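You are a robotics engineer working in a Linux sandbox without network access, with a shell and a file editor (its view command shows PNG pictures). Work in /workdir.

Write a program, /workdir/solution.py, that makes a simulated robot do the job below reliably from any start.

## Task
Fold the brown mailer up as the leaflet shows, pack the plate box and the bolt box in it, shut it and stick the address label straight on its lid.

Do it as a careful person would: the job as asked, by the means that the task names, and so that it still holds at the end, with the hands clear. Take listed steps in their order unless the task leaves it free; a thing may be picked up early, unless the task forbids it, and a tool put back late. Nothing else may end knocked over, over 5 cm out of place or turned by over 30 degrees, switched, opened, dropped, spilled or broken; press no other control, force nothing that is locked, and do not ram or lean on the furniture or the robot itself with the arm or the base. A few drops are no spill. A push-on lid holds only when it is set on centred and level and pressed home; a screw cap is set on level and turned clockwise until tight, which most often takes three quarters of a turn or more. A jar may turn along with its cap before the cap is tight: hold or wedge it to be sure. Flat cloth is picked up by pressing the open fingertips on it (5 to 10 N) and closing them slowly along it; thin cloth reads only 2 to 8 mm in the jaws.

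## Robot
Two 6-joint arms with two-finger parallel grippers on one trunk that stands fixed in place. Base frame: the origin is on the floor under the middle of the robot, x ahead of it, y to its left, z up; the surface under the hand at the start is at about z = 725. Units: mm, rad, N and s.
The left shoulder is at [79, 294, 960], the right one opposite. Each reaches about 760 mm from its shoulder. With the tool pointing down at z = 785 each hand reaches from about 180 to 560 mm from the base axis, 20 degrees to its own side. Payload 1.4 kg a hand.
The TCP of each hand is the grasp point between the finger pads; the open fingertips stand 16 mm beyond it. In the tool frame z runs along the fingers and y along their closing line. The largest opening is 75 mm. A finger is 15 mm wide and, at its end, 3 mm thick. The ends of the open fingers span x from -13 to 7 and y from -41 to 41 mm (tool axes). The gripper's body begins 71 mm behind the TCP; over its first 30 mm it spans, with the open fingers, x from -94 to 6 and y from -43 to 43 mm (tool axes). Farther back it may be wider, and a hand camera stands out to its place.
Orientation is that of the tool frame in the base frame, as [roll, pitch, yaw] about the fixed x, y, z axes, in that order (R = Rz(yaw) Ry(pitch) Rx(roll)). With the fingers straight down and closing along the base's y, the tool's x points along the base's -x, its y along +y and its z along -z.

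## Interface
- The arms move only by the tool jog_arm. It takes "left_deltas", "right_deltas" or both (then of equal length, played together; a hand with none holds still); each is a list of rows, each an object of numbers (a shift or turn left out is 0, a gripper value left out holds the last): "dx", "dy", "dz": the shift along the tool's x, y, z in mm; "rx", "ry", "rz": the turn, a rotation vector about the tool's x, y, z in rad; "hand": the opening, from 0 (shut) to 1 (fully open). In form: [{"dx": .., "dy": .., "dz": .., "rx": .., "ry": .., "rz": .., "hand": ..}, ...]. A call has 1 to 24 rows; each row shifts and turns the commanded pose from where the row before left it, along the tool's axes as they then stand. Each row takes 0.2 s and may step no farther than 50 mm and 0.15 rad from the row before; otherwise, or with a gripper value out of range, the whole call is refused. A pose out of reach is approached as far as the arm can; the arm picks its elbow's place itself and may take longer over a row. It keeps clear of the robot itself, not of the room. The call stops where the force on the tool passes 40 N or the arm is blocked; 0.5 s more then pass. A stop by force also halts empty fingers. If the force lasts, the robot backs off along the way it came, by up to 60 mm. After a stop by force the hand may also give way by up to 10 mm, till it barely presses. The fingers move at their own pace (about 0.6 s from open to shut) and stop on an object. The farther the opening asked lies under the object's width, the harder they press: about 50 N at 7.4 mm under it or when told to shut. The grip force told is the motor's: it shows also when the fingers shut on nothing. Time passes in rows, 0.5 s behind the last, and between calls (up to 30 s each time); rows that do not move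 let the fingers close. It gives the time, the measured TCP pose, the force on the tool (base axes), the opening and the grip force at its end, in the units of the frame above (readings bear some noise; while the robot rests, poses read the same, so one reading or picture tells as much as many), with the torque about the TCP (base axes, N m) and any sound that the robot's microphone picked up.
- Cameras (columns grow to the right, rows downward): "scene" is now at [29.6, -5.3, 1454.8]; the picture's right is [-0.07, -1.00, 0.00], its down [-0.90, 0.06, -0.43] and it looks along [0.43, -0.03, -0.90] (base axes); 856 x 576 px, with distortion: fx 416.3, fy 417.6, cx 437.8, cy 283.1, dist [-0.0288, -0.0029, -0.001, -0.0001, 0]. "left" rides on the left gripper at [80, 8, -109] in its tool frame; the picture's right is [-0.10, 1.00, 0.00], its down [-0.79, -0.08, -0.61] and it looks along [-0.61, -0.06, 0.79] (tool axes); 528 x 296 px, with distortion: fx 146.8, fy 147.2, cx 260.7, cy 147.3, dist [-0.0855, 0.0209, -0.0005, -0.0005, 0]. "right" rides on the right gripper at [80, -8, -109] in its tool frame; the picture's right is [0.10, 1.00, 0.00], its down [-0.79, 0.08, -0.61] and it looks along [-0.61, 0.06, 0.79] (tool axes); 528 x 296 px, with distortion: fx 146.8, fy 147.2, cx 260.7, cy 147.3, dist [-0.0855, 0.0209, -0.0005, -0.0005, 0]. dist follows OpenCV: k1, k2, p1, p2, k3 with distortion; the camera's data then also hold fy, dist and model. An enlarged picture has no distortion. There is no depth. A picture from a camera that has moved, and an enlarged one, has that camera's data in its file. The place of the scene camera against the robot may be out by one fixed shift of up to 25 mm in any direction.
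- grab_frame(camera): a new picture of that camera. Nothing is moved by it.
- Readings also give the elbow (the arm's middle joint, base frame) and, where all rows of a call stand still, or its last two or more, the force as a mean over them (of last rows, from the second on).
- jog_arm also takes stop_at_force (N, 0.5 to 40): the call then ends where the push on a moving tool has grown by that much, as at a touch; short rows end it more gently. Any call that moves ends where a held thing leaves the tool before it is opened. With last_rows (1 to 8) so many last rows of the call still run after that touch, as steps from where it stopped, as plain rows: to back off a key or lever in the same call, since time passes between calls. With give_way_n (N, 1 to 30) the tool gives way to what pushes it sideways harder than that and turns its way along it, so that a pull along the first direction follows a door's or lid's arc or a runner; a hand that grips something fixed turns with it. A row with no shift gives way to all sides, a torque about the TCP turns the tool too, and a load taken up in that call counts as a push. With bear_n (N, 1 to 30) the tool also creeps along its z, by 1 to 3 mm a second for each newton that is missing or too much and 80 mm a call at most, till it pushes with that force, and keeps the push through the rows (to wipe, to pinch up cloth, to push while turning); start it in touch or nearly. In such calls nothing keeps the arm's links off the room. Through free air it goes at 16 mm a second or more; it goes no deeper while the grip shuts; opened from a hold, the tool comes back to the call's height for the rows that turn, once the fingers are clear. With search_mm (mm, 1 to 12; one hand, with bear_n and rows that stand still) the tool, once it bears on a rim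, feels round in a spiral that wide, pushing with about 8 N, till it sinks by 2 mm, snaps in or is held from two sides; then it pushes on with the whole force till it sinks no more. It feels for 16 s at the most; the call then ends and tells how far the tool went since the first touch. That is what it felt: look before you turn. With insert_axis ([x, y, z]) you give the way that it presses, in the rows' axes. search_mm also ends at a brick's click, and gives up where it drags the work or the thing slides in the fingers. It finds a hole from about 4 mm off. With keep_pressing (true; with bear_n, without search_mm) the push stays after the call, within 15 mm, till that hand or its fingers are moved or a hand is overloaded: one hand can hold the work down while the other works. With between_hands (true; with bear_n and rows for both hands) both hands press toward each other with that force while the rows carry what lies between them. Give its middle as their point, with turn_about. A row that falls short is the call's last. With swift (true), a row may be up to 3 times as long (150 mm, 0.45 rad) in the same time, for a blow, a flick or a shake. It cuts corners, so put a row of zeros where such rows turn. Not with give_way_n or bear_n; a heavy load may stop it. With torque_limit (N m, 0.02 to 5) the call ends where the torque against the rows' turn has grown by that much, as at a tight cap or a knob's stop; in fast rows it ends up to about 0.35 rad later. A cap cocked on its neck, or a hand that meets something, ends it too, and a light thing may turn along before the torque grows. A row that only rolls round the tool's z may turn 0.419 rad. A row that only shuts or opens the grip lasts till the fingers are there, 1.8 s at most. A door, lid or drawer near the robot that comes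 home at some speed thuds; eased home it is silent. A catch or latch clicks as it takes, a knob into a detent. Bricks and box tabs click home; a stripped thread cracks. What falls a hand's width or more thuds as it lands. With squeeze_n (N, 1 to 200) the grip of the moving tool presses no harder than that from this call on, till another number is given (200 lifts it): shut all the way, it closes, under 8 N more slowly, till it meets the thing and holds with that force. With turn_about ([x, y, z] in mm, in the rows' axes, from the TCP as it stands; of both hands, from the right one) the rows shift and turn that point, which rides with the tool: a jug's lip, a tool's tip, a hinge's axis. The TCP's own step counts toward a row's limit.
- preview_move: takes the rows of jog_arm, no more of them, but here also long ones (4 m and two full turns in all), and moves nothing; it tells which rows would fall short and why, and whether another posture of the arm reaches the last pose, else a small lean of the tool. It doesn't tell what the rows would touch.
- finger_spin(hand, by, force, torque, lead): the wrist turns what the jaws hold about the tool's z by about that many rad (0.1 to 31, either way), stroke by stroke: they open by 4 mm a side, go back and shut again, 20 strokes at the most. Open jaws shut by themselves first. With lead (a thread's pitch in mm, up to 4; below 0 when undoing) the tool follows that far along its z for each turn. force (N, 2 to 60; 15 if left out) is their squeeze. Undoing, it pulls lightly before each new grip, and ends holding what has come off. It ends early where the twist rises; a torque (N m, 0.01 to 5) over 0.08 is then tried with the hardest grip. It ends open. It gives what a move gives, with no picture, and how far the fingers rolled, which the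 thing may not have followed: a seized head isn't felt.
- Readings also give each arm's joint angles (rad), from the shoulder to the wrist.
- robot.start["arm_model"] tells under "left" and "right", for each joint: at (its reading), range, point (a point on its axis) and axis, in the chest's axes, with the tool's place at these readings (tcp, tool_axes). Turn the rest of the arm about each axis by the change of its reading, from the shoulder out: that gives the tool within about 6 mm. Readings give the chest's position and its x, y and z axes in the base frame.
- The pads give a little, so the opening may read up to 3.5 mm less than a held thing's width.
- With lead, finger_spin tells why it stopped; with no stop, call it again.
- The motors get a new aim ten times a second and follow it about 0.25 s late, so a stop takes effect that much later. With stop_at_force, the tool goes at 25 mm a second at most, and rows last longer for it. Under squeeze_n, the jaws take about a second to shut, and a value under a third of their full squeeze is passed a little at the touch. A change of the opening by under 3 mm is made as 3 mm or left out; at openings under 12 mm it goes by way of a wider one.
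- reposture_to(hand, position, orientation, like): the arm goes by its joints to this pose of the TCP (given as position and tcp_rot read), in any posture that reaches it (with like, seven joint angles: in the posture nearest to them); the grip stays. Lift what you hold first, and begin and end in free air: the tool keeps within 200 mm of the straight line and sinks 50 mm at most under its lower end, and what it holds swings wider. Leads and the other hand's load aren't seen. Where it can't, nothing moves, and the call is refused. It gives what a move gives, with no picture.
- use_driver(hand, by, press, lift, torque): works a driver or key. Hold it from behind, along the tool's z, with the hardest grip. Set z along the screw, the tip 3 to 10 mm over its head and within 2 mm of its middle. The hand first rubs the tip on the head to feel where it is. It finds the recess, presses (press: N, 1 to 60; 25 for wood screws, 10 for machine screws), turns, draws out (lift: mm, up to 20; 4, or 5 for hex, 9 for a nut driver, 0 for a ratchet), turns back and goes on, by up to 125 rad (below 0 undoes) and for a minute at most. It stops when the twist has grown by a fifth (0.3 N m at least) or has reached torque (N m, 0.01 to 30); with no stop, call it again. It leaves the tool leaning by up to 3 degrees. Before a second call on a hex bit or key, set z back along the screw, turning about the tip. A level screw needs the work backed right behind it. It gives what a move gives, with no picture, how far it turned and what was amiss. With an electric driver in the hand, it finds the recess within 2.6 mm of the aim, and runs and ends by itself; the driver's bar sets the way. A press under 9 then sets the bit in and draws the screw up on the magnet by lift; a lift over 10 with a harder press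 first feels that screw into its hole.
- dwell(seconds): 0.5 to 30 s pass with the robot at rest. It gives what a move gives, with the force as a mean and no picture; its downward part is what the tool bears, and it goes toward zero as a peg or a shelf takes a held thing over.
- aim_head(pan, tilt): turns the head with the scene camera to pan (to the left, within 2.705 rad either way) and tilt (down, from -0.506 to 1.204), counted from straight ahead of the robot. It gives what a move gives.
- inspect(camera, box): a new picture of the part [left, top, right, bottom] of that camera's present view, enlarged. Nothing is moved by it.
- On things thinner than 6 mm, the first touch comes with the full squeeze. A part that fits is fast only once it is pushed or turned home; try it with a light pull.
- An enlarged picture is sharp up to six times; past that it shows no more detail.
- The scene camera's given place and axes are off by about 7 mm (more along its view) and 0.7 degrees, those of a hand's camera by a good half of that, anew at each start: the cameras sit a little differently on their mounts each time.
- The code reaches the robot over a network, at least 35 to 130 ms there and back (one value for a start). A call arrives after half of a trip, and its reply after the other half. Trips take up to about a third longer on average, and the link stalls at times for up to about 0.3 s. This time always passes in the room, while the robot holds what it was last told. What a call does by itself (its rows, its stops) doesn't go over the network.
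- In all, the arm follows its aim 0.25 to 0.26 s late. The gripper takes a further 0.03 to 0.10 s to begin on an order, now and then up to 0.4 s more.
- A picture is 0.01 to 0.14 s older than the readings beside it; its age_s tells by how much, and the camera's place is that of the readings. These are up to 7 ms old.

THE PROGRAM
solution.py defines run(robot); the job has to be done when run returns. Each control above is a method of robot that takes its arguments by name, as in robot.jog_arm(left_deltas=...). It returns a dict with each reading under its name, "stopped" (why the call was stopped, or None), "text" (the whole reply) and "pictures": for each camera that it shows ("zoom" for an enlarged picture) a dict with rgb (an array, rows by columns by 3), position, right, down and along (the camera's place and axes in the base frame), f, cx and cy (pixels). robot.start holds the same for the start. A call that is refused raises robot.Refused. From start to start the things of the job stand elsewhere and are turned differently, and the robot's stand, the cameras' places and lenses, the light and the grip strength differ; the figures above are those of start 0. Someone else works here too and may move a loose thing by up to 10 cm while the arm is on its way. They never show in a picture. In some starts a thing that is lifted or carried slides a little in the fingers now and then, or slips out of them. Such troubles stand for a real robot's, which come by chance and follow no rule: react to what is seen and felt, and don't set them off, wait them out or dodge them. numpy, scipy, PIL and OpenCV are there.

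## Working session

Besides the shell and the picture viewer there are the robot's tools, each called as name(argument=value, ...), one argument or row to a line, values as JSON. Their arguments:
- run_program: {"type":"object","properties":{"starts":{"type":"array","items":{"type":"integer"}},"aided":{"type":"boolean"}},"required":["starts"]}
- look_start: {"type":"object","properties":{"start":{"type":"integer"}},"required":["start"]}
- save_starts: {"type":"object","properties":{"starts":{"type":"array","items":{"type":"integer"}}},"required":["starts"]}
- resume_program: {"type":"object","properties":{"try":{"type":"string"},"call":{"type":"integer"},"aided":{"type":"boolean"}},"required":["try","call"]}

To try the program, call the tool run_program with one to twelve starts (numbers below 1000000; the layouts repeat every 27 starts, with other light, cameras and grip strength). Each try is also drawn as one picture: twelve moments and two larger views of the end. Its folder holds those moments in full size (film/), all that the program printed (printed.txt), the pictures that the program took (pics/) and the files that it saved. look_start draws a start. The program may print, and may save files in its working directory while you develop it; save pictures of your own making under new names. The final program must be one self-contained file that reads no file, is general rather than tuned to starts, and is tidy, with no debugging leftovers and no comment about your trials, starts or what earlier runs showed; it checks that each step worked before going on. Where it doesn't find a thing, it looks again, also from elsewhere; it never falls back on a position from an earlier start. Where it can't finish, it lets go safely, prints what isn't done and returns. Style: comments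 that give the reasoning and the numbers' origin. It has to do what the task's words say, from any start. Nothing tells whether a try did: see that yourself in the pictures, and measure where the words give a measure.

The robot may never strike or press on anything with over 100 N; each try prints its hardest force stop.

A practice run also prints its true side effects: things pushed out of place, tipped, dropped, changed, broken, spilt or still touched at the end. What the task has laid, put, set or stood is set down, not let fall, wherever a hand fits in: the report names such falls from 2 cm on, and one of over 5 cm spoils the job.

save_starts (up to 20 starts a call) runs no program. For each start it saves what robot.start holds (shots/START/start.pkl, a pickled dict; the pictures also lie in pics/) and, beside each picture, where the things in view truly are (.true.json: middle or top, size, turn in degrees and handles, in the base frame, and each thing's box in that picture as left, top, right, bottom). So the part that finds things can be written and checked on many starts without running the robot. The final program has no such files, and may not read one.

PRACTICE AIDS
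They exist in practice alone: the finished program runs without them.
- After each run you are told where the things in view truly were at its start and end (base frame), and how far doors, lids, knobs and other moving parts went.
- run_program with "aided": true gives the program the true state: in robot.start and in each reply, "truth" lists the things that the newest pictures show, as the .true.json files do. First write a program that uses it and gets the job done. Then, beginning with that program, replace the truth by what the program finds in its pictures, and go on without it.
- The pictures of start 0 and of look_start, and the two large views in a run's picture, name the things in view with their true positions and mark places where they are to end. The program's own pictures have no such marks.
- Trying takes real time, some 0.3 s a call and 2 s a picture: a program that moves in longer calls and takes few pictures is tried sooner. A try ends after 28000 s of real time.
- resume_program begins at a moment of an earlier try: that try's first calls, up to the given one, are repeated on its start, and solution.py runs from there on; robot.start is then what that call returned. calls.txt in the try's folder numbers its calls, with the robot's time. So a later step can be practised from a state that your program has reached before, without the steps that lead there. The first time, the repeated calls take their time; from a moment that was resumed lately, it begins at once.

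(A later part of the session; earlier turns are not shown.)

```bash
cd /workdir; sed -n 228,249p src/g_moves.py; sed -n 1,10p src/m_job.py; cat src/o_fold.py
```

```text
        # Bearing down shuts the lid, which takes 3.6 N there, and keeps the box from sliding.
        down = np.interp(lid, (20, 60), (6.5, 4.2))
        return self.bending(lid, self.BENT, 0, 0).moved(0, force=-down * UP - max(3.6 - down * sin(lid), 0) / cos(lid) * AWAY)

    def pressing(self, lid, aslant, opening, force=5.5):
        hinge = self.fold(lid)
        R = hinge.astride(-aslant, self.SIDEWAYS, 45)
        return Aim(hinge.at(0, -self.RADIUS, CARD / 2), R, opening, -force * UP, fingertip(R, -hinge.normal(-aslant), opening))


def box_grip(name, lean, end, along):
    """A grip across the box, in its own axes, with the fingertips 5 mm above its underside."""
    R = yawed(end) @ axes(vec(sin(lean), 0, -cos(lean)), vec(1, 0, 0))
    return Aim((along, 0, 5 - SIZES[name][2] / 2), R, SIZES[name][1] + 22, at=fingertip(R, UP) * (1, 0, 1))


def lowering(name):
    """The box's places on its way into the mailer. The fingers are too thick to stand between a box and a
    wall, so the first box goes to the back wall tilted."""
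    x, tilt, ys = {"plate box": (-12, 22, (0, 8, 16, 31, 31)), "bolt box": (15, 0, (-14, -22, -23, -18, -18))}[name]
    floor = CARD + SIZES[name][1] / 2 * sin(tilt) + SIZES[name][2] / 2 * cos(tilt)
    return [Block((x, y, floor + up), turn(vec(np.radians(tilt), 0, 0)), SIZES[name]) for y, up in zip(ys, (80, 40, 20, 3, -1.5))]


# ---------------------------------------------------------------- the job

# Where fingertips may stand on the card: x from, to, y from, to.
BASE = (-100, 100, -58, 58)
LID = ("lid", "tuck", "left wing", "right wing")
FLAPS = {"left": (-168, -110, -58, 58), "right": (110, 168, -58, 58)}



    def track(self, hand, aims, stride=2, slack=np.inf, **options):
        """Plays pushes a few at a time, each time making up for how far the soft arm has fallen short.
        That is done along the push only: friction ties the finger to the card in the other ways."""
        bias = 0.0
        for k in range(0, len(aims), stride):
            part = aims[k:k + stride]
            self.play(hand, [a.moved(bias * unit(a.force), force=a.force) for a in part], **options)
            miss = part[-1].point - self.mailer.local(self.rig.tip(hand, part[-1].at))
            way = unit(part[-1].force)
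            bias = np.clip(bias + 0.7 * miss @ way * (not self.dry), -20, 20)
            self.trace(f"miss {miss} bias {bias:.0f}", hand)
            if np.linalg.norm(miss - min(miss @ way, 0) * way) > slack:
                raise Blocked("the finger is held back")

    def pry(self, move, roll, shift):
        """Rolls the hand by `roll` degrees, standing `shift` mm farther out. Tells whether the flap then
        presses on the finger."""
        rig, hand, stand, inner, wide = self.rig, move.hand, move.stand.moved(shift * move.hinge.flat), move.inner, move.wide
        axis, push = self.mailer.R @ np.cross(move.hinge.flat, move.hinge.raised), -20 * UP
        # The squeeze draws the inner fingertip towards the crease, so the arm pulls against that.
        pull = push - move.pull * self.mailer.R @ move.hinge.flat
        rolled = lambda angle, opening, force: Aim(pivot.point, turn(axis * np.radians(angle)) @ pivot.R, opening, force, inner(max(opening, move.length + 2)))
        self.play(hand, [stand.moved(8 * UP)], step=8)
        miss = (stand.point - self.mailer.local(rig.tip(hand, stand.at))) * (1 - UP)
        both = Aim(stand.tcp + move.R @ inner(0) + miss, move.R, wide, at=inner(0))
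        self.play(hand, [both.moved(3 * UP), both, both.moved(0, force=-10 * UP)], step=8)
        for _ in range(2):
            rig.go({hand: rig.here(hand, inner(0.8 * wide)).moved(0, force=push)}, step=8)
        # The inner fingertip slides at about 14 N. The jaws are told an opening at which they press so
        # hard with that tip still inside the crease; left to shut, they would draw it onto the flap.
        rig.go({hand: [rig.aims[hand].moved(0, move.length + move.spare + more, pull) for more in (3.5, 3.5, 0, 0)]}, squeeze_n=200)
        pivot = rig.here(hand, inner(move.length + 2))
        rig.go({hand: [rolled(a, move.length + (move.spare if a < 20 else -2.6), pull) for a in np.linspace(0, roll, 8)]}, swing=0.05)
        risen = rig.squeeze(hand) > 1.5
        rig.go({hand: [rolled(roll, wide, push)] * 2 + [rolled(a, wide, push / 2) for a in np.linspace(roll, 1, 4)]}, swing=0.1)
        self.let_go(hand, 14)
        return risen or self.dry

    def start_flap(self, name, moves, nips):
        """Pries the named flap in one of the given ways, while the other hand holds the base. The first
        hold on the edge is only as deep as the card is thick, so a stiff flap is raised a little first, in
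        up to `nips` goes; then the finger can take it from lower down. Tells whether it stays up."""
        move = moves[self.arrange(*[move.work for move in moves])]
        self.hold(OTHER[move.hand], BASE, lambda x, y: abs(x + 40 * SIDE[move.hand]) + abs(y), move.work[move.hand],
                  [{name: angle} for angle in (12, 30, 55)], force=18)
        self.travel(move.hand, move.stand.moved(25 * UP).placed(self.mailer))
        shifts = itertools.islice(itertools.cycle((-1, -4, 2, -2, 0)), self.tried.count(name), None)
        self.tried += [name, (name, move.hand)]
        any(self.pry(move, 26, next(shifts)) for _ in range(nips))
        self.pry(move, 44, -1 if nips else next(shifts))
        self.let_go(move.hand)
        self.let_go(OTHER[move.hand])
        self.angles[name] = 18
        self.park()
        self.review(sweep(name, 0, 40))
        return self.raised(name)

    def raised(self, name):
        """A well pried flap springs back to 16 degrees or more; the look can take a flat one for up to 11."""
        return name in self.tried and self.bent(name) > max(16.5 - self.tried.count(name), 12)

    def fold_front(self):
        if self.bent("front") < 25:
            pries = [Pry(hand, crease("front", {}, x=SIDE[hand] * 45), 62, vec(-SIDE[hand], 0, 0), 35, True) for hand in HANDS]
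            # A pry that has failed twice is left to the other hand, if that has room for it.
            fresh = [pry for pry in pries if self.tried.count(("front", pry.hand)) < 2]
            if not self.start_flap("front", fresh if len(fresh) == 1 and self.best_place(fresh[0].work)[1] > 5 else pries, 6):
                return
        moves = [FrontFold(hand, self.bent("front")) for hand in HANDS]
        move = moves[self.arrange(*[move.work for move in moves])]
        hand = move.hand
        self.travel(hand, move.entry[0].placed(self.mailer))
        self.hold(OTHER[hand], BASE, lambda x, y: abs(x + SIDE[hand] * 30) + 2 * y, move.work[hand], move.shapes)
        self.play(hand, move.entry, step=10)
        self.track(hand, move.arc, step=10)
        self.rig.wait(8)
        self.trace("over", hand)
        self.play(hand, move.out, step=15)
        self.angles["front"] = 81
        self.let_go(OTHER[hand])

    def fold_back(self):
        ready = lambda move: not move.flat or self.bent(f"{move.hand} wing") > 25

        def score(move):
            pry = np.inf if ready(move) else max(self.best_place(pry.work)[0] for pry in move.pries)
            return min(pry, self.best_place(move.work)[0]) - 6 * self.tried.count(move.hand)
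        move = max((BackFold(hand, self.angles) for hand in HANDS), key=score)
        hand, grip = move.hand, move.grip
        self.tried.append(hand)
        if not ready(move) and not self.start_flap(f"{hand} wing", move.pries, 1):
            return
        self.arrange(move.work)
        self.travel(hand, move.entry[0].placed(self.mailer))
        self.hold(OTHER[hand], BASE, lambda x, y: abs(x) - 2 * y, move.first[::2], [{"back": a} for a in (70, 86)])
        self.play(hand, move.entry, step=10)
        self.play(hand, move.pinch[:-1], step=10)
        self.play(hand, move.pinch[-1:] * 3, squeeze_n=12)
        self.trace("pinched", hand)
        self.track(hand, move.first, step=12)
        self.trace("up", hand)
        # The lid would come down on a hand that stands on the base, so that hand moves to the side flap.
        self.play(hand, [grip(a) for a in (74, 64, 54, 44)], step=20)
        self.let_go(OTHER[hand], 70)
        self.angles["back"], self.holding = 44, hand
        self.hold(OTHER[hand], FLAPS[OTHER[hand]], lambda x, y: abs(x), move.second[::2], [{"back": a} for a in (90, 110, 125, move.over)])
        self.track(hand, move.second, step=12)
        self.rig.wait(8)
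        self.trace("over", hand)
        self.play(hand, [grip(a) for a in np.linspace(move.over, 82, 7)], step=20)
        self.play(hand, [grip(82).moved(0, 30)] * 2, squeeze_n=200)
        self.play(hand, [grip(82).moved(-60 * grip(82).R[:, 2], 30)], step=15)
        self.angles.update({"back": 81, f"{hand} wing": 5})
        self.let_go(OTHER[hand])

    def pusher(self, hand, stations):
        """Aims for a shut fingertip at each station (point, push, the card's shape there; mailer frame).
        Of all chains of attitudes, it takes the one that keeps best clear of card, things and joint limits."""
        rig, R = self.rig, self.mailer.R @ ATTITUDES
        other, costs = rig.balls(OTHER[hand]), []
        for k, (point, push, shape) in enumerate(stations):
            tree = cKDTree(np.vstack([self.mailer(card_points(shape)), *self.things.values()]))
            # Neither edge of the triangular finger may pass through the card.
            edges = np.vstack([R @ edge for edge in (vec(0, 0, -1), unit(vec(-1, 0, -1)))])
            crossed = Card(self.mailer, shape).cast(self.mailer(point), edges).min(1).reshape(2, -1).min(0) < 100
            cost = 2e4 * crossed
            # The first station must also be open to a hand that comes in along its fingers.
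            for back in (0,) if k else (0, 25, 55):
                tcp = self.mailer(point) - np.einsum("nij,nj->ni", R, leading(ATTITUDES, push)) - back * R[..., 2]
                margin = rig.margin(hand, tcp, R)
                cost += (40 * np.maximum(0.35 - margin, 0)) ** 2 + 2e5 * np.maximum(0.08 - margin, 0)
                good = cost < cost.min() + 2e4
                centres, radii = balls = arm_balls(rig.arms[hand], tcp[good], R[good], 0)
                free = np.minimum(tree.query(centres, distance_upper_bound=70)[0], centres[..., 2] - self.table) - radii
                # The farther a part is from the fingertip, the less sure its place.
                need = np.minimum(0.35 * (np.linalg.norm(centres - self.mailer(point), axis=-1) - 10), 25)
                cost[good] += (np.maximum(need - free, 0) ** 2 * 8 / (np.maximum(need, 0) + 3)).max(1) + np.maximum(45 - gap(balls, other), 0) ** 2
            costs.append(cost)
        chain = cheapest_chain(costs, SWING_COST)[0]
        self.note(f"pusher cost {cheapest_chain(costs, SWING_COST)[1]:.0f}", *[f"{np.degrees(np.arctan2(*R[1::-1, 2])):.0f}/{np.degrees(np.arccos(-R[2, 2])):.0f}/{np.degrees(np.arctan2(*R[1::-1, 0])):.0f}" for R in ATTITUDES[chain]])
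        return [Aim(point, R, 0, push, leading(R, push)) for (point, push, _), R in zip(stations, ATTITUDES[chain])]

    def push_flap(self, hand, name, over, rest, spot, force, seconds=5):
        """Pushes the standing flap `name` to the angle `over` by a finger on `spot` (panel, x, y), keeps it
        there till the crease has set, and backs out. It should spring back to `rest`."""
        if self.locked:
            self.hold_wall(OTHER[hand])
        elif not self.holding:
            self.hold(OTHER[hand], FLAPS[OTHER[hand]], lambda x, y: abs(x), force=18)
        start = self.angles.get(name, 0)
        way = np.sign(over - start)

        def station(angle, behind, force):
            shape = {**self.angles, name: angle}
            point, normal = outside(shape, *spot, behind if way > 0 else -behind - CARD)
            return point, way * force * normal, shape
        angles = np.linspace(start + 5 * way, over, int(abs(over - start) / 14) + 2)
        first, *arc = self.pusher(hand, [station(start, 18, 1e-3)] + [station(a, 0, force) for a in angles])
        clear = first.moved(-55 * first.R[:, 2])
        self.approach(hand, clear)
        self.play(hand, [first], step=15)
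        self.track(hand, arc, 3, step=12)
        self.rig.wait(seconds)
        self.play(hand, [a.moved(0) for a in arc[::-1]] + [first, clear], step=25)
        self.angles[name] = rest
        self.trace("done", hand)

    def fold_ear(self, hand, wall):
        name = f"{hand} {wall} ear"
        self.push_flap(hand, name, 158, 90, (name, SIDE[hand] * 149, 86 if wall == "back" else -86), 1.0)

    def right_wall(self, hand, wall):
        spot = (f"{hand} wing", SIDE[hand] * 128, 195) if wall == "back" else ("front", SIDE[hand] * 70, -108)
        self.push_flap(hand, wall, 96, 79, spot, 1.0 if wall == "back" else 3.0, 1)

    def flatten_wing(self, hand):
        name = f"{hand} wing"
        self.push_flap(hand, name, -15, 0, (name, SIDE[hand] * 135, 195), 1.2, 4)

    def roll_side(self, hand):
        move = SideRoll(hand, self.bent(f"{hand} outer"), self.bent(f"{hand} top", f"{hand} inner"))
        rig, root = self.rig, move.root
        self.arrange(together(move.work, self.handle() or move.stand))
        self.travel(hand, move.entry[0].placed(self.mailer))
        if self.locked:
            self.hold_wall(OTHER[hand])
        else:
            self.hold(OTHER[hand], BASE, lambda x, y: abs(x + 50 * SIDE[hand]) + abs(y), move.work[hand], [move.shape(90, 90)], force=18)
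        self.look()
        self.play(hand, move.entry, step=10)
        # On its right way the finger keeps within 10 mm of its aims.
        self.track(hand, move.lift, 4, slack=18, step=12)
        self.trace("lifted", hand)
        self.track(hand, move.bend, slack=18, step=10)
        # The inner wall passes the ears only while the outer one stands within 84 to 91 degrees.
        for shift in np.outer((0, 3, -3, 6, -6), root.flat):
            bias = np.zeros(3)
            for aim in move.close[:-3]:
                for _ in range(3):
                    self.play(hand, [aim.moved(bias + shift, force=aim.force)], step=6)
                    miss = aim.point + shift - self.mailer.local(rig.tip(hand, fingertip(aim.R, root.flat, rig.opening(hand))))
                    bias = np.clip(bias + 0.8 * miss * (1, 0, 0.6) * (not self.dry), (-15, 0, -5), (15, 0, 8))
                    if abs(miss[0]) < 1.6 and miss[2] > -4:
                        break
                if miss[2] < -8:
                    self.trace(f"jam {miss}", hand)
                    break
            else:
                break
        self.play(hand, [a.moved(bias * (1, 0, 0) + shift, force=a.force) for a in move.close[-3:]], step=6)
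        return move

    def latch_side(self, move, latched):
        """Rolling the hand about its palm works as a cam, and draws the inner wall down into its slots."""
        rig, hand = self.rig, move.hand
        x, y = self.mailer.local(rig.tip(hand, PALM))[0], move.palm[1]
        excess = 0.0

        def press(roll, force, squeeze, opening=0):
            """The hand sinks as the wall gives, so the force is fed forward from where it has got to; gives
            how far it sank. The robot stops with over 22 N on the palm, or near the other arm; neither does harm."""
            nonlocal excess
            palm = np.clip(self.mailer.local(rig.tip(hand, PALM)), (x, y - 9, 0), (x, y + 5, np.inf))
            aim = Aim(palm, move.attitude(roll), opening, -max(force - excess, 4) * UP, PALM).placed(self.mailer)
            if rig.margin(hand, *rig.arms[hand].command(aim)) > 0.02 or roll < 10:
                try:
                    rig.go({hand: [aim] * 2}, step=8, swing=0.04, squeeze_n=float(squeeze))
                    excess = np.clip(excess + 0.6 * (rig.force(hand)[2] - force - 2) * (force > 15), 0, 8)
                except Blocked as reason:
                    if "force" in str(reason):
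                        raise
                    excess = min(excess + 3, 8)
            return palm[2] - self.mailer.local(rig.tip(hand, PALM))[2]
        press(0, 8, 35, 13)
        for force, squeeze in ((20, 26), (20, 32), (22, 28), (22, 34), (24, 30), (24, 38)):
            for part in (0.5, 0.8, 1, 1, 1, 1):
                if latched() or press(7, part * (force - 2), 9) < 2.5 and part == 1:
                    break
            # Outer wall, ears and inner wall read 9 mm or more.
            if rig.opening(hand) < 7.5 and not latched() and not self.dry:
                raise Blocked("the side wall is not between the fingers")
            # A hard squeeze by an upright hand would only lever the wall's top up against the palm.
            for roll in (5, 10, 15, 20, 24, 28, 32):
                if not latched():
                    press(roll, force, np.interp(roll, (5, 20), (15, squeeze)))
        self.trace(f"latch {roll} {force} clicks {rig.clicks}", hand)
        rig.clicks += self.dry
        if not latched():
            raise Blocked("the tabs do not click")
        # The tabs click as they enter, and a straight press drives them home. The load comes off
        # before the jaws open, or the hand would drop onto the wall.
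        roll = 0.7 * np.degrees(np.linalg.norm(rotvec(rig.pose(hand)[1].T @ self.mailer.R @ move.attitude(0))))
        press(roll, 4, 20)
        rig.open(hand, max(rig.opening(hand) + 4, 22))
        excess = 0.0
        for force in (6, 16, 22):
            press(3, force, 200, 22)
        # The hand stays on the finished wall, to hold the box and to move it.
        self.release()
        for roll in (3, 8, 8):
            press(roll, 14, 200, 4)
        self.holding = hand

    def close_side(self, hand):
        """The tabs' click is the proof of a locked wall; its folds hide each other from the camera."""
        clicks = self.rig.clicks

        def latched():
            if self.rig.clicks > clicks:
                self.locked.add(hand)
                self.angles.update(locked_shape([hand]))
            return hand in self.locked
        try:
            self.latch_side(self.roll_side(hand), latched)
        finally:
            latched()

    def release(self):
        """Takes the hand that holds the mailer off it."""
        rig, hand = self.rig, self.holding
        if not hand:
            return
        aim = rig.aims[hand]
        if np.array_equal(aim.at, PALM):
            # The fingers reach deep down both faces of the wall, so they leave it in their own plane.
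            rig.go({hand: aim.moved(0, force=-4 * UP)}, step=12)
            here = rig.here(hand, PALM).moved(0, 44)
            up = unit(UP - here.R[:, 1] * here.R[2, 1])
            rig.go({hand: [here.moved(0, force=-4 * UP)] * 3 + [here, here.moved(25 * up)]}, step=8)
        elif rig.opening(hand) < 20:
            rig.go({hand: [aim.moved(0)] + [aim.moved(0, 26)] * 2}, step=8)
        self.let_go(hand, 70)
        self.travel(hand, self.home(hand))
```

```bash
cd /workdir; cat src/q_shut.py src/s_steps.py src/z_run.py
```

```text
    # ------------------------------------------------------------ shutting

    def fold_wing(self, hand):
        rig = self.rig
        self.arrange(WingFold(hand, self.angles).work)
        self.release()
        self.look()
        move = WingFold(hand, self.angles)
        grip = lambda *a: move.grip(*a).placed(self.mailer)
        self.stand(OTHER[hand], move.rest, 9)
        self.approach(hand, move.grip(move.first, 40, 55))
        mend = rig.settle(hand, grip(move.first, 40))
        rig.go({hand: [mend(grip(move.first))] * 3}, squeeze_n=200)
        self.trace("pinched", hand)
        rig.go({hand: [mend(grip(a)) for a in np.linspace(move.first, move.over, 20)]}, swing=0.14)
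        rig.wait(5)
        self.trace("over", hand)
        rig.go({hand: [grip(a) for a in np.linspace(move.over, 88, 8)] + [grip(88, 36)] * 2 + [grip(88, 36, 55)]}, swing=0.14)
        self.angles[f"{hand} wing"] = 86
        self.release()

    def fold_tuck(self):
        self.hold_wall("right")
        move = TuckFold(self.angles)
        self.travel("left", move.entry[0].placed(self.mailer))
        self.play("left", move.entry[1:], step=15)
        self.play("left", move.arc[:1] * 3, squeeze_n=200)
        self.trace("pinched", "left")
        self.play("left", move.arc, step=30, swing=0.09)
        self.rig.wait(7)
        self.trace("over", "left")
        self.play("left", move.forward, step=20)
        self.rig.wait(3)
        self.play("left", move.out, step=15)
        self.angles = {**self.angles, "lid": -2, "tuck": 68}

    def fold_lid(self):
        self.hold_wall("right")
        move = LidFold(dict(self.angles))
        self.travel("left", move.entry.placed(self.mailer))
        self.play("left", move.bend, step=10)
        self.angles.update({"lid": 10, "tuck": move.BENT})
        self.trace("bent", "left")
        self.release()
        self.track("left", move.carry, 3, step=12)
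        self.trace("carried", "left")
        self.play("left", move.roll, swing=0.08)
        self.trace("rolled", "left")
        self.track("left", move.press, step=8)
        self.play("left", [move.pressing(90, 90, 62, force) for force in (8, 8, 14, 14)])
        self.rig.wait(5)
        self.trace(f"pressed {self.mailer.local(self.rig.tip('left', self.rig.aims['left'].at))}", "left")
        self.angles.update({"lid": 90, "tuck": 90})
        self.let_go("left", 110)

    def trace(self, tag, hand):
        pass

    # ------------------------------------------------------------ the steps and their checks

    def recover(self, reason):
        """Lets go of the mailer, backs the hands out along their fingers and upwards, and parks them."""
        print(f"Backing out at {self.rig.reading['time_s']:.0f} s: {reason}")
        rig, hands, self.holding = self.rig, sorted(HANDS, key=lambda hand: hand == self.holding), None
        empty = lambda hand: not self.carried or hand != self.carried.hand
        for _ in range(4):
            low = [hand for hand in hands if rig.tip(hand)[2] < self.table + 260 and np.linalg.norm(rig.tip(hand) - self.home(hand).point) > 40]
            for hand in low:
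                with contextlib.suppress(Blocked):
                    rig.go({hand: rig.here(hand)}, step=12)
                if empty(hand):
                    rig.open(hand, min(rig.opening(hand) + 14, OPEN))
            for hand in low:
                here = rig.here(hand)
                ways = [[here.moved(-back * here.R[:, 2]), here.moved(up * UP - back * here.R[:, 2])]
                        for back, up in ((35, 45), (35, 15), (10, 45), (0, 30))]
                way = max(ways, key=lambda way: min(self.reach(hand, way), 0.03))
                # A hand at the end of its reach is left to `park`, which takes it back by its joints.
                with contextlib.suppress(Blocked):
                    rig.go({hand: way if self.reach(hand, way) > -0.03 else here}, step=12)
                    # Card that has sprung open and wedged itself between the fingers is set down again.
                    if empty(hand) and rig.squeeze(hand) > 2.5:
                        rig.go({hand: [way[0], here] + [here.moved(0, OPEN)] * 3 + way}, step=12)
            try:
                for hand in hands:
                    self.travel(hand, self.home(hand))
                return
            except Blocked:
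                self.note("BLOCKED recover")
                hands.reverse()
        raise GiveUp("an arm is stuck")

    def review(self, *doubts, place=(6, 2)):
        """Measures the mailer anew, and searches for it if it is not where it was."""
        before, doubts = (self.mailer, self.angles), [shapes for shapes in doubts if locked_shape(self.locked).keys().isdisjoint(shapes[0])]
        options = [(self.look(*doubts, place=place), self.mailer, self.angles)]
        # Some 60 % or more of the outline are found where the mailer is, and 10 % by chance.
        for aside, enough in ((400, 0.6), (560, 0.35)):
            if max(option[0] for option in options) > enough:
                break
            self.release()
            self.park(aside)
            view, guesses = self.view("scene"), []
            for shape in [{}] + [shape for shapes in doubts[:1] for shape in shapes]:
                self.mailer, self.angles = before[0], {**before[1], **shape}
                guesses.append((*self.search(view), self.angles))
            for self.mailer, _, self.angles in sorted(guesses, key=lambda guess: -guess[1])[:2]:
                options.append((self.look(*doubts, place=(15, 4)), self.mailer, self.angles))
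        matched, self.mailer, self.angles = max(options, key=lambda option: option[0])
        if matched < 0.35:
            raise GiveUp("the mailer is not to be seen")

    def ensure(self, what, done, step, *doubts, tries=4, anyway=False, needed=True):
        """Takes `step` till a look at the mailer shows that it is `done`; with `anyway` once in any case."""
        for count in range(tries + 1):
            if (count == tries or not anyway) and done() or count == tries and not needed:
                return
            if count == tries:
                raise GiveUp(what)
            self.begun(what, count)
            try:
                step()
                anyway = False
                self.park()
            except Blocked as reason:
                self.note(f"BLOCKED {what}: {reason}")
                self.trace("blocked", "left")
                self.recover(reason)
            self.review(*doubts)

    def persist(self, step):
        """Takes up a step again if a move between its checked parts was stopped. What is done is not redone."""
        for _ in range(3):
            try:
                return step()
            except Blocked as reason:
                self.note(f"BLOCKED step: {reason}")
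                trouble = str(reason)
                self.recover(reason)
        raise GiveUp(trouble)

    def finish(self):
        """Leaves the hands clear."""
        try:
            if self.carried:
                self.put_back()
            self.release()
            self.park()
        except Blocked as reason:
            with contextlib.suppress(GiveUp):
                self.recover(reason)

    def begun(self, what, count):
        pass

    def get_ready(self):
        for _ in range(3):
            self.park()
            self.find_mailer()
            self.note_room()
            if self.calibrate():
                self.look()
                self.note_room()
                return
        raise GiveUp("the hands' cameras do not show the mailer")

    def note_room(self):
        view = self.view("scene")
        self.edge, self.things["leaflet"] = locate_edge(view, self.table), locate_leaflet(view, self.table)
        self.survey(list(SIZES))
        self.park()

    def within(self, low, high, crease):
        return lambda: low <= self.bent(crease) <= high

    def fold_walls(self):
        # The inner side walls can be pried only while nothing else stands in the hand's way.
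        for hand in HANDS:
            inner = f"{hand} inner"
            pries = [Pry(hand, crease(inner, {}), 61, way * AWAY, lean) for lean in (22, 40) for way in (1, -1)]
            self.ensure(f"the {hand} side does not come off the table", lambda: self.raised(inner), lambda: self.start_flap(inner, pries, 0), tries=6)
        # Once an ear is folded in, it keeps its wall from being overfolded; so a poor fold is mended now.
        for least, tries in ((66, 6), (74, 2)):
            self.ensure("the front wall does not stand", self.within(least, 110, "front"), self.fold_front, sweep("front", 0, 80, 10), tries=tries, needed=tries > 2)
        self.ensure("the back wall does not stand", self.within(66, 110, "back"), self.fold_back, sweep("back", 0, 80, 10),
                    *[sweep(f"{hand} wing", -20, 40) for hand in HANDS], *[sweep(f"{hand} back ear", -40, 20) for hand in HANDS], tries=6)

    def fold_side(self, hand):
        move, wing = SideRoll(hand), f"{hand} wing"
        # A wall that leans out is seen edge-on, and looks like one that leans in; but none springs back to over 85.
        walls = {wall: sweep(wall, 55, 85, 10) for wall in ("back", "front")}

        def attempt():
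            ears = together(move.ear, self.handle() or move.stand)
            if min(self.bent(f"{hand} {wall} ear") for wall in ("back", "front")) < 72:
                self.arrange(together(ears, move.work) if self.best_place(together(ears, move.work))[1] > 5 else ears)
            for wall, shapes in walls.items():
                ear = f"{hand} {wall} ear"
                self.ensure(f"the {ear} is not folded in", self.within(72, 115, ear), lambda: self.fold_ear(hand, wall),
                            sweep(ear, -40, 120), shapes, sweep(wing, -20, 60))
            self.ensure(f"the {wing} is in the way", self.within(-40, 18, wing), lambda: self.flatten_wing(hand), sweep(wing, -20, 60), walls["back"],
                        tries=3, needed=False)
            if not self.locked:
                # Pushing ears and wing makes the walls sink, till the first side holds them.
                for wall, shapes in walls.items():
                    self.ensure(f"the {wall} wall has sunk", self.within(73, 115, wall), lambda: self.right_wall(hand, wall), shapes, sweep(wing, -20, 60),
                                tries=2, anyway=self.bent(wall) < 78, needed=False)
                self.release()
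            self.begun(f"{hand} side roll", 0)
            self.close_side(hand)
        self.ensure(f"the {hand} side wall is not locked", lambda: hand in self.locked, attempt,
                    [move.shape(up, over) for up in (0, 25, 50, 70) for over in (25, 50, 80, 110, 140)], *walls.values(), tries=5)

    def pack_boxes(self):
        for name in ("plate box", "bolt box"):
            self.ensure(f"the {name} is not packed", lambda: self.stowed(name), lambda: self.pack(name), tries=5)

    def shut(self):
        """Shuts the box at a place where the label can be laid on it too."""
        for hand in HANDS:
            wing = f"{hand} wing"
            self.ensure(f"the {wing} is not folded in", self.within(78, 110, wing), lambda: self.fold_wing(hand), sweep(wing, -20, 120))
        shutting = together(TuckFold(self.angles).work, LidFold({**self.angles, "tuck": 68}).work, {"right": [front_grip("right")]})
        self.arrange(*[together(shutting, grip.work) for grip in self.label_grips()])
        self.ensure("the tuck is not folded", lambda: self.bent("tuck") > 50, self.fold_tuck, sweep("lid", -30, 30, 10), sweep("tuck", 0, 100))
        self.ensure("the lid is not shut", lambda: self.bent("lid") > 70, self.fold_lid,
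                    [{"lid": angle, "tuck": 78 if angle < 70 else 90} for angle in range(0, 91, 10)])
        self.press_lid()

    def press_lid(self):
        self.ensure("the lid does not stay shut", lambda: self.bent("lid") > 86, lambda: self.dab([vec(0, -35, 64)], 11), sweep("lid", 60, 90, 10))

    def label(self):
        self.ensure("the label is not on the lid", self.labelled, self.stick_label, tries=5)
        label = self.blocks["label"]
        spots = [self.mailer.local(label(x, y, 0)) for y in (25, 0, -25) for x in (-30, 0, 30)]
        self.ensure("the label is not pressed on", self.labelled, lambda: self.dab(spots, 11), sweep("lid", 70, 90, 10), anyway=True)
        self.press_lid()
        # Straight, to a careful eye, is within 5 degrees.
        if abs(wrap(self.blocks["label"].yaw - self.mailer.yaw)) > 5:
            raise GiveUp("the label does not lie straight")


def run(robot):
    job = Job(robot)
    steps = {"find the mailer": job.get_ready, "raise front and back wall": job.fold_walls,
             "fold the left side": lambda: job.fold_side("left"), "fold the right side": lambda: job.fold_side("right"),
             "pack the boxes": job.pack_boxes, "shut the box": job.shut, "stick the label on": job.label}
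    for count, step in enumerate(steps.values()):
        try:
            job.persist(step)
        except Exception as reason:       # whatever the fault, the hands must not stay on the box
            print(f"Stopped: {reason}. Not done: {', '.join(list(steps)[count:])}.")
            break
    job.finish()
```

```bash
cd /workdir; cat runs/143_start190/log.txt | cut -c1-220 | tail -75
```

```text
      true/seen Rwing=85/85 | err [-2.  0.] 0.6
   label grips 14:-1/-15/0 14:-1/-15/180 14:1/15/180 14:1/15/0 14:-1/0/0 14:-1/0/180
   arrange from [395. -20.] -91 worth [-100. -240. -119. -174. -151. -104. -163. -156. -113. -169. -106. -178. -153. -320. -168.] to [455.  13.] -74 worth 25
   route cost 12 space 60
   travel right attempt 12 lack 0 ends [-132.  -10.] [  -3. -223.]
   approach 0.72
   look share 0.78 moved [ 1. -1.] -0.5
      true/seen | err [-1.  2.] 0.5
   arranged [454.  13.] -74 worth [  -7.  -63.   24.   24.  -16.    5.   21.   20.   20.    9.   22.   -3.   24. -104. -222.]
== 2186s tuck folded
   travel left attempt 0 lack 0 ends [-209.  -10.] [ -7. -73.]
   travel left attempt 16 lack 0 ends [  -6. -175.] [-209.  -10.]
   look share 0.82 moved [ 0. -0.] -0.4
      true/seen lid=-4/-2 | err [-1.  1.] 0.2
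== 2220s lid shut
   travel left attempt 0 lack 0 ends [-209.  -10.] [  -9. -118.]
   travel right attempt 0 lack 0 ends [   2. -196.] [-132.  -10.]
   travel left attempt 0 lack 0 ends [ -91. -299.] [-209.  -10.]
   look share 0.65 moved [ -5. -15.] 0.1
      true/seen Lwing=89/85 Rwing=89/86 | err [-4.  0.] 0.3
== 2265s lid stay shut
   dab room 60 [  0.   0. -10.]
   travel left attempt 0 lack 0 ends [-209.  -10.] [   0. -127.]
   approach 0.69
   travel left attempt 0 lack 0 ends [   3. -126.] [-209.  -10.]
   look share 0.66 moved [-0. -1.] 0.0
      true/seen | err [-5.  0.] 0.3
== 2284s lid stay shut RETRY
   dab room 60 [  0.   0. -10.]
   travel left attempt 0 lack 0 ends [-209.  -10.] [   0. -102.]
   approach 0.57
   search 0.69 [439.  16. 725.] -75
   travel left attempt 0 lack 0 ends [  4. -98.] [-209.  -10.]
   look share 0.65 moved [-0.  1.] -0.0
      true/seen | err [-4.  0.] 0.3
== 2303s lid stay shut RETRY
   dab room 60 [  0.   0. -10.]
   travel left attempt 0 lack 0 ends [-209.  -10.] [   0. -102.]
   approach 0.56
   search 0.68 [439.  16. 725.] -75
   travel left attempt 0 lack 0 ends [  4. -99.] [-209.  -10.]
   look share 0.70 moved [-0.  2.] -0.0
      true/seen | err [-3.  1.] 0.3
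== 2322s label on the lid
   label grips 14:-1/-15/0 14:-1/-15/180 14:1/15/180 14:1/15/0 14:-1/0/0 14:-1/0/180
   arranged [439.  14.] -75 worth [ -51.  -82.   23.   14.  -61.   -6.   -2.   19.   18.  -36.    7.  -19.   14.  -74. -258.]
   grip 1 15 180
   travel right attempt 0 lack 0 ends [-131.  -10.] [  10. -137.]
   hover [-31. -60.  -5.] 0.2 share 0.99
   peel lag [-1. -4. -7.]
   peel lag [ -2. -15. -15.]
   peel lag [ 2. -4. -4.]
   peel lag [ 2. -4. -4.]
   travel right attempt 5 lack 0 ends [   2. -199.] [-11. -80.]
   approach 0.68
   overlook 114 room 26 slant [ 2. -5. -8.]
   travel left attempt 0 lack 0 ends [-209.  -10.] [-66. -58.]
   rests [-15.  31.   0.] 1.1 z 19 share 0.52
   dab room 59 [  1.  -2. -10.]
   travel left attempt 0 lack 0 ends [-73. -58.] [ -11. -152.]
   travel left attempt 0 lack 0 ends [ -10. -148.] [-209.  -10.]
   travel right attempt 4 lack 0 ends [-14. -70.] [-132.  -10.]
   look share 0.71 moved [-1.  1.] 0.2
      true/seen lid=82/97! tuck=97/83! | err [-3. -0.] 0.5
   sight label scene [452.  14. 789.] -74.2 local [ 4. 11. 64.] 0.3
== 2388s label pressed on
   dab room 59 [  1.  -2. -10.]
   travel left attempt 0 lack 0 ends [-209.  -10.] [ -11. -188.]
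   approach 0.60
   search 0.70 [441.  17. 725.] -75
   travel left attempt 0 lack 0 ends [ -14. -174.] [-209.  -10.]
   look share 0.69 moved [-1.  0.] -0.3
      true/seen lid=82/98! | err [-2.  1.] 0.2
SNAP 28 2454s done: Lfe=90 Linner=90 Louter=90 Ltop=90 Lwing=89 Rfe=90 Rinner=88 Router=90 Rtop=91 Rwing=89 lid=82 | [442.0, 15.0, 726.0] yaw -75 tilt 0 | addre [ 3.  1. 73.] -1.0 t7
END real 3088s cpu 271s sim 2454s calls 1167
```

```bash
cd /workdir; ls runs/143_start190 | head -40; cat V; grep -n "lid" runs/143_start190/verbose.txt | awk -F: '$1>0' | tail -130 | cut -c1-230
```

```text
back_wall_has_sunk_674.pkl
back_wall_stand_291.pkl
bolt_box_packed_885.pkl
calls.txt
film
film.png
front_wall_has_sunk_681.pkl
front_wall_stand_171.pkl
label_on_the_lid_1101.pkl
label_pressed_on_1136.pkl
left_back_ear_folded_i_646.pkl
left_front_ear_folded__663.pkl
left_side_come_off_the_73.pkl
left_side_roll_690.pkl
left_side_wall_locked_627.pkl
left_wing_folded_in_960.pkl
lid_shut_1048.pkl
lid_stay_shut_1066.pkl
log.txt
look01.pkl
look02.pkl
look03.pkl
look04.pkl
look05.pkl
look06.pkl
look07.pkl
look08.pkl
look09.pkl
look10.pkl
look11.pkl
look12.pkl
look13.pkl
look14.pkl
look15.pkl
look16.pkl
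look17.pkl
look18.pkl
look19.pkl
look20.pkl
look21.pkl
#!/bin/bash
# ./V run 'start regex' lines : compact verbose log from a match on
cd /workdir; d=runs/$1; [ -d $d ] || d=$(ls -d runs/$1* | head -1)
grep -v travel $d/verbose.txt | sed -E 's/ r e\[[^]]*\] F(\[[^]]*\]) w62[^ ]*/ r\1/; s/ l e\[[^]]*\] F(\[[^]]*\]) w62[^ ]*/ l\1/; s/^([0-9]+)s ([a-z_]+):[0-9]+/\1 \2/; s/\(the readings are from after the stop\); the commanded pose is now the measured one//; s/; the commanded pose is now the measured one//' | awk -v p="$2" '$0~p{f=1} f' | grep -vE "${X:-^\$}" | cut -c1-${W:-150} | head -${3:-40}
89: slide 5 of 5 left 21 [-86 -40] [ 0 0 -10] right 20 [75 221] [5 0 -9]
105: slid miss [-1 -1 -0] bias [-2 -0 0] miss [1 -5 0] bias [3 2 0]
115: slide 4 of 4 left 25 [-86 -40] [ 0 0 -10] right 20 [75 221] [5 0 -9]
129: slid miss [-3 -1 -0] bias [-2 -1 0] miss [3 -1 0] bias [2 2 0]
139: slide 3 of 3 left 25 [-86 -40] [ 0 0 -10] right 20 [75 221] [5 0 -9]
158: slid miss [-3 -2 -0] bias [-3 -2 0] miss [1 -3 0] bias [1 1 0]
196: slide 4 of 4 left 25 [-86 -40] [ 0 0 -10] right 20 [75 221] [5 0 -9]
216: slid miss [-1 4 0] bias [-0 3 0] miss [3 1 0] bias [4 0 0]
226: slide 3 of 3 left 25 [-86 -40] [ 0 0 -10] right 20 [75 221] [5 0 -9]
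246: slid miss [1 0 0] bias [2 0 0] miss [2 -0 0] bias [4 -1 0]
289: slide 5 of 5 left 25 [-86 -40] [ 0 0 -10] right 20 [75 221] [5 0 -9]
310: slid miss [1 -1 0] bias [3 -2 0] miss [0 0 0] bias [0 -2 0]
380: slide 5 of 5 left 25 [-141 86] [ 0 0 -10] right 25 [141 86] [ 0 0 -10]
397: slid miss [-19 3 0] bias [1 1 0] miss [0 -2 0] bias [1 -0 0]
413: slide 3 of 3 left 20 [-75 147] [5 0 -9] right 22 [149 -41] [ 0 0 -10]
427: slid miss [-11 -0 -0] bias [2 -0 0] miss [-3 -1 0] bias [1 0 0]
437: slide 3 of 3 left 24 [-141 86] [ 0 0 -10] right 25 [141 86] [ 0 0 -10]
451: slid miss [-21 3 0] bias [1 1 0] miss [-11 1 0] bias [1 0 0]
461: slide 3 of 3 left 17 [-141 86] [ 0 0 -10] right 25 [141 86] [ 0 0 -10]
475: slid miss [-35 5 0] bias [-2 1 0] miss [-17 -1 0] bias [0 0 0]
485: slide 3 of 3 left 19 [-127 99] [ 2 -2 -10] right 25 [149 41] [ 0 0 -10]
499: slid miss [-37 6 -0] bias [-1 0 0] miss [-10 2 0] bias [1 -0 0]
509: slide 3 of 3 left 19 [-141 86] [ 0 0 -10] right 25 [141 86] [ 0 0 -10]
523: slid miss [-43 7 -0] bias [-3 1 0] miss [-16 -1 0] bias [1 0 0]
533: slide 3 of 3 left 19 [-127 99] [ 2 -2 -10] right 25 [149 41] [ 0 0 -10]
547: slid miss [-34 5 -0] bias [-1 0 0] miss [-8 2 0] bias [1 0 0]
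557: slide 3 of 3 left 22 [-127 99] [ 3 0 -10] right 25 [149 41] [ 0 0 -10]
571: slid miss [-28 3 -0] bias [-0 -0 0] miss [-15 0 0] bias [1 0 0]
581: slide 3 of 3 left 22 [-127 99] [ 3 0 -10] right 25 [149 41] [ 0 0 -10]
595: slid miss [-35 4 -0] bias [-1 0 0] miss [-15 2 0] bias [1 0 0]
605: slide 3 of 3 left 22 [-127 99] [ 3 0 -10] right 25 [149 41] [ 0 0 -10]
619: slid miss [-36 4 -0] bias [-2 0 0] miss [-16 -0 0] bias [1 0 0]
629: slide 3 of 3 left 16 [-141 86] [ 0 0 -10] right 25 [141 86] [ 0 0 -10]
643: slid miss [-22 4 0] bias [-0 1 0] miss [-21 1 0] bias [0 -1 0]
653: slide 3 of 3 left 20 [-75 147] [5 0 -9] right 17 [149 -41] [ 0 0 -10]
667: slid miss [-12 5 -0] bias [1 -0 0] miss [-4 0 0] bias [1 0 0]
683: slide 6 of 6 left 25 [-141 86] [ 0 0 -10] right 25 [141 86] [ 0 0 -10]
699: slid miss [2 -3 0] bias [-1 -1 0] miss [2 -2 0] bias [0 -1 0]
742: slide 5 of 5 left 20 [-75 147] [5 0 -9] right 16 [149 -41] [ 0 0 -10]
757: slid miss [-0 -6 -0] bias [1 0 0] miss [-5 -5 0] bias [0 1 0]
778:1282s track:1904 l e[-2 -6 -5] F[-0 -1 26] w62/0 r e[3 2 -9] F[-1 2 -4] w2/21 | back=24 lid=2
792:1307s track:1904 l e[-2 -0 -3] F[1 -2 27] w62/0 r e[1 6 5] F[1 3 1] w2/20 | lid=4 Rwing=18
797:1324s fold_back:2007 l e[-2 -1 -4] F[0 -1 27] w62/0 r e[ 9 -1 -11] F[2 -2 -0] w2/21 | Lbe=-1 lid=1 Rbe=-1 Rwing=19
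810: slide 4 of 4 left 16 [-149 -41] [ 0 0 -10] right 12 [149 -41] [ 0 3 -10]
824: slid miss [-2 -1 0] bias [-2 -0 0] miss [1 1 0] bias [2 0 0]
874:1453s track:1904 l e[-5 12 -3] F[-1 6 1] w0/42 r e[1 1 -2] F[1 -0 18] w62/0 | back=80 Lwing=24 lid=-0 Router=2 M[416 60 730]-93
1135: slid miss [0 -1 0] bias [0 0 0]
1289:2198s fold_tuck:2452 l e[-6 6 5] F[-3 -1 5] w2/54 r e[-1 -4 -1] F[0 2 14] w2/55 | back=85 lid=-37 tuck=119
1290:2208s fold_tuck:2455 l e[-4 3 2] F[-3 2 2] w2/56 r e[0 -2 -1] F[0 -2 15] w2/55 | back=91 lid=3 tuck=73
1291:2215s fold_tuck:2457 l e[0 -0 0] F[1 1 -1] w50/0 r e[0 -2 -1] F[0 0 14] w2/55 | lid=-4 tuck=70
1295: true/seen lid=-4/-2 | err [-1 1] 0.2
1296:== 2220s lid shut
1299:2229s fold_lid:2464 l e[-3 10 -9] F[2 2 4] w38/1 r e[0 -3 -2] F[1 0 15] w2/55 | lid=-2 tuck=135
1304:2240s track:1904 l e[-4 0 -15] F[1 3 4] w38/2 | lid=17 tuck=139
1305:2241s track:1904 l e[-9 0 -17] F[-0 2 4] w37/2 | lid=24 M[446 14 726]-75
1306:2242s track:1904 l e[-11 2 -13] F[-0 1 4] w37/2 | lid=31 M[442 14 726]-75
1307:2243s track:1904 l e[-11 2 -7] F[-1 3 2] w38/3 | Lwing=88 lid=44 Rwing=88
1308:2245s track:1904 l e[-10 -2 -7] F[-0 -1 5] w38/3 | lid=65
1309:2248s fold_lid:2470 l e[-15 -8 -18] F[-1 -0 2] w62/0 | front=89 lid=82 tuck=97
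1312:2251s fold_lid:2473 l e[-12 -5 2] F[-5 -2 21] w62/0 
1318:== 2265s lid stay shut
1334:== 2284s lid stay shut RETRY
1351:== 2303s lid stay shut RETRY
1368:== 2322s label on the lid
1413: true/seen lid=82/97! tuck=97/83! | err [-3 -0] 0.5
1447: true/seen lid=82/98! | err [-2 1] 0.2
1448:SNAP 28 2454s done: Lfe=90 Linner=90 Louter=90 Ltop=90 Lwing=89 Rfe=90 Rinner=88 Router=90 Rtop=91 Rwing=89 lid=82 | [442.0, 15.0, 726.0] yaw -75 tilt 0 | addre [3 1 73] -1.0 t7
```

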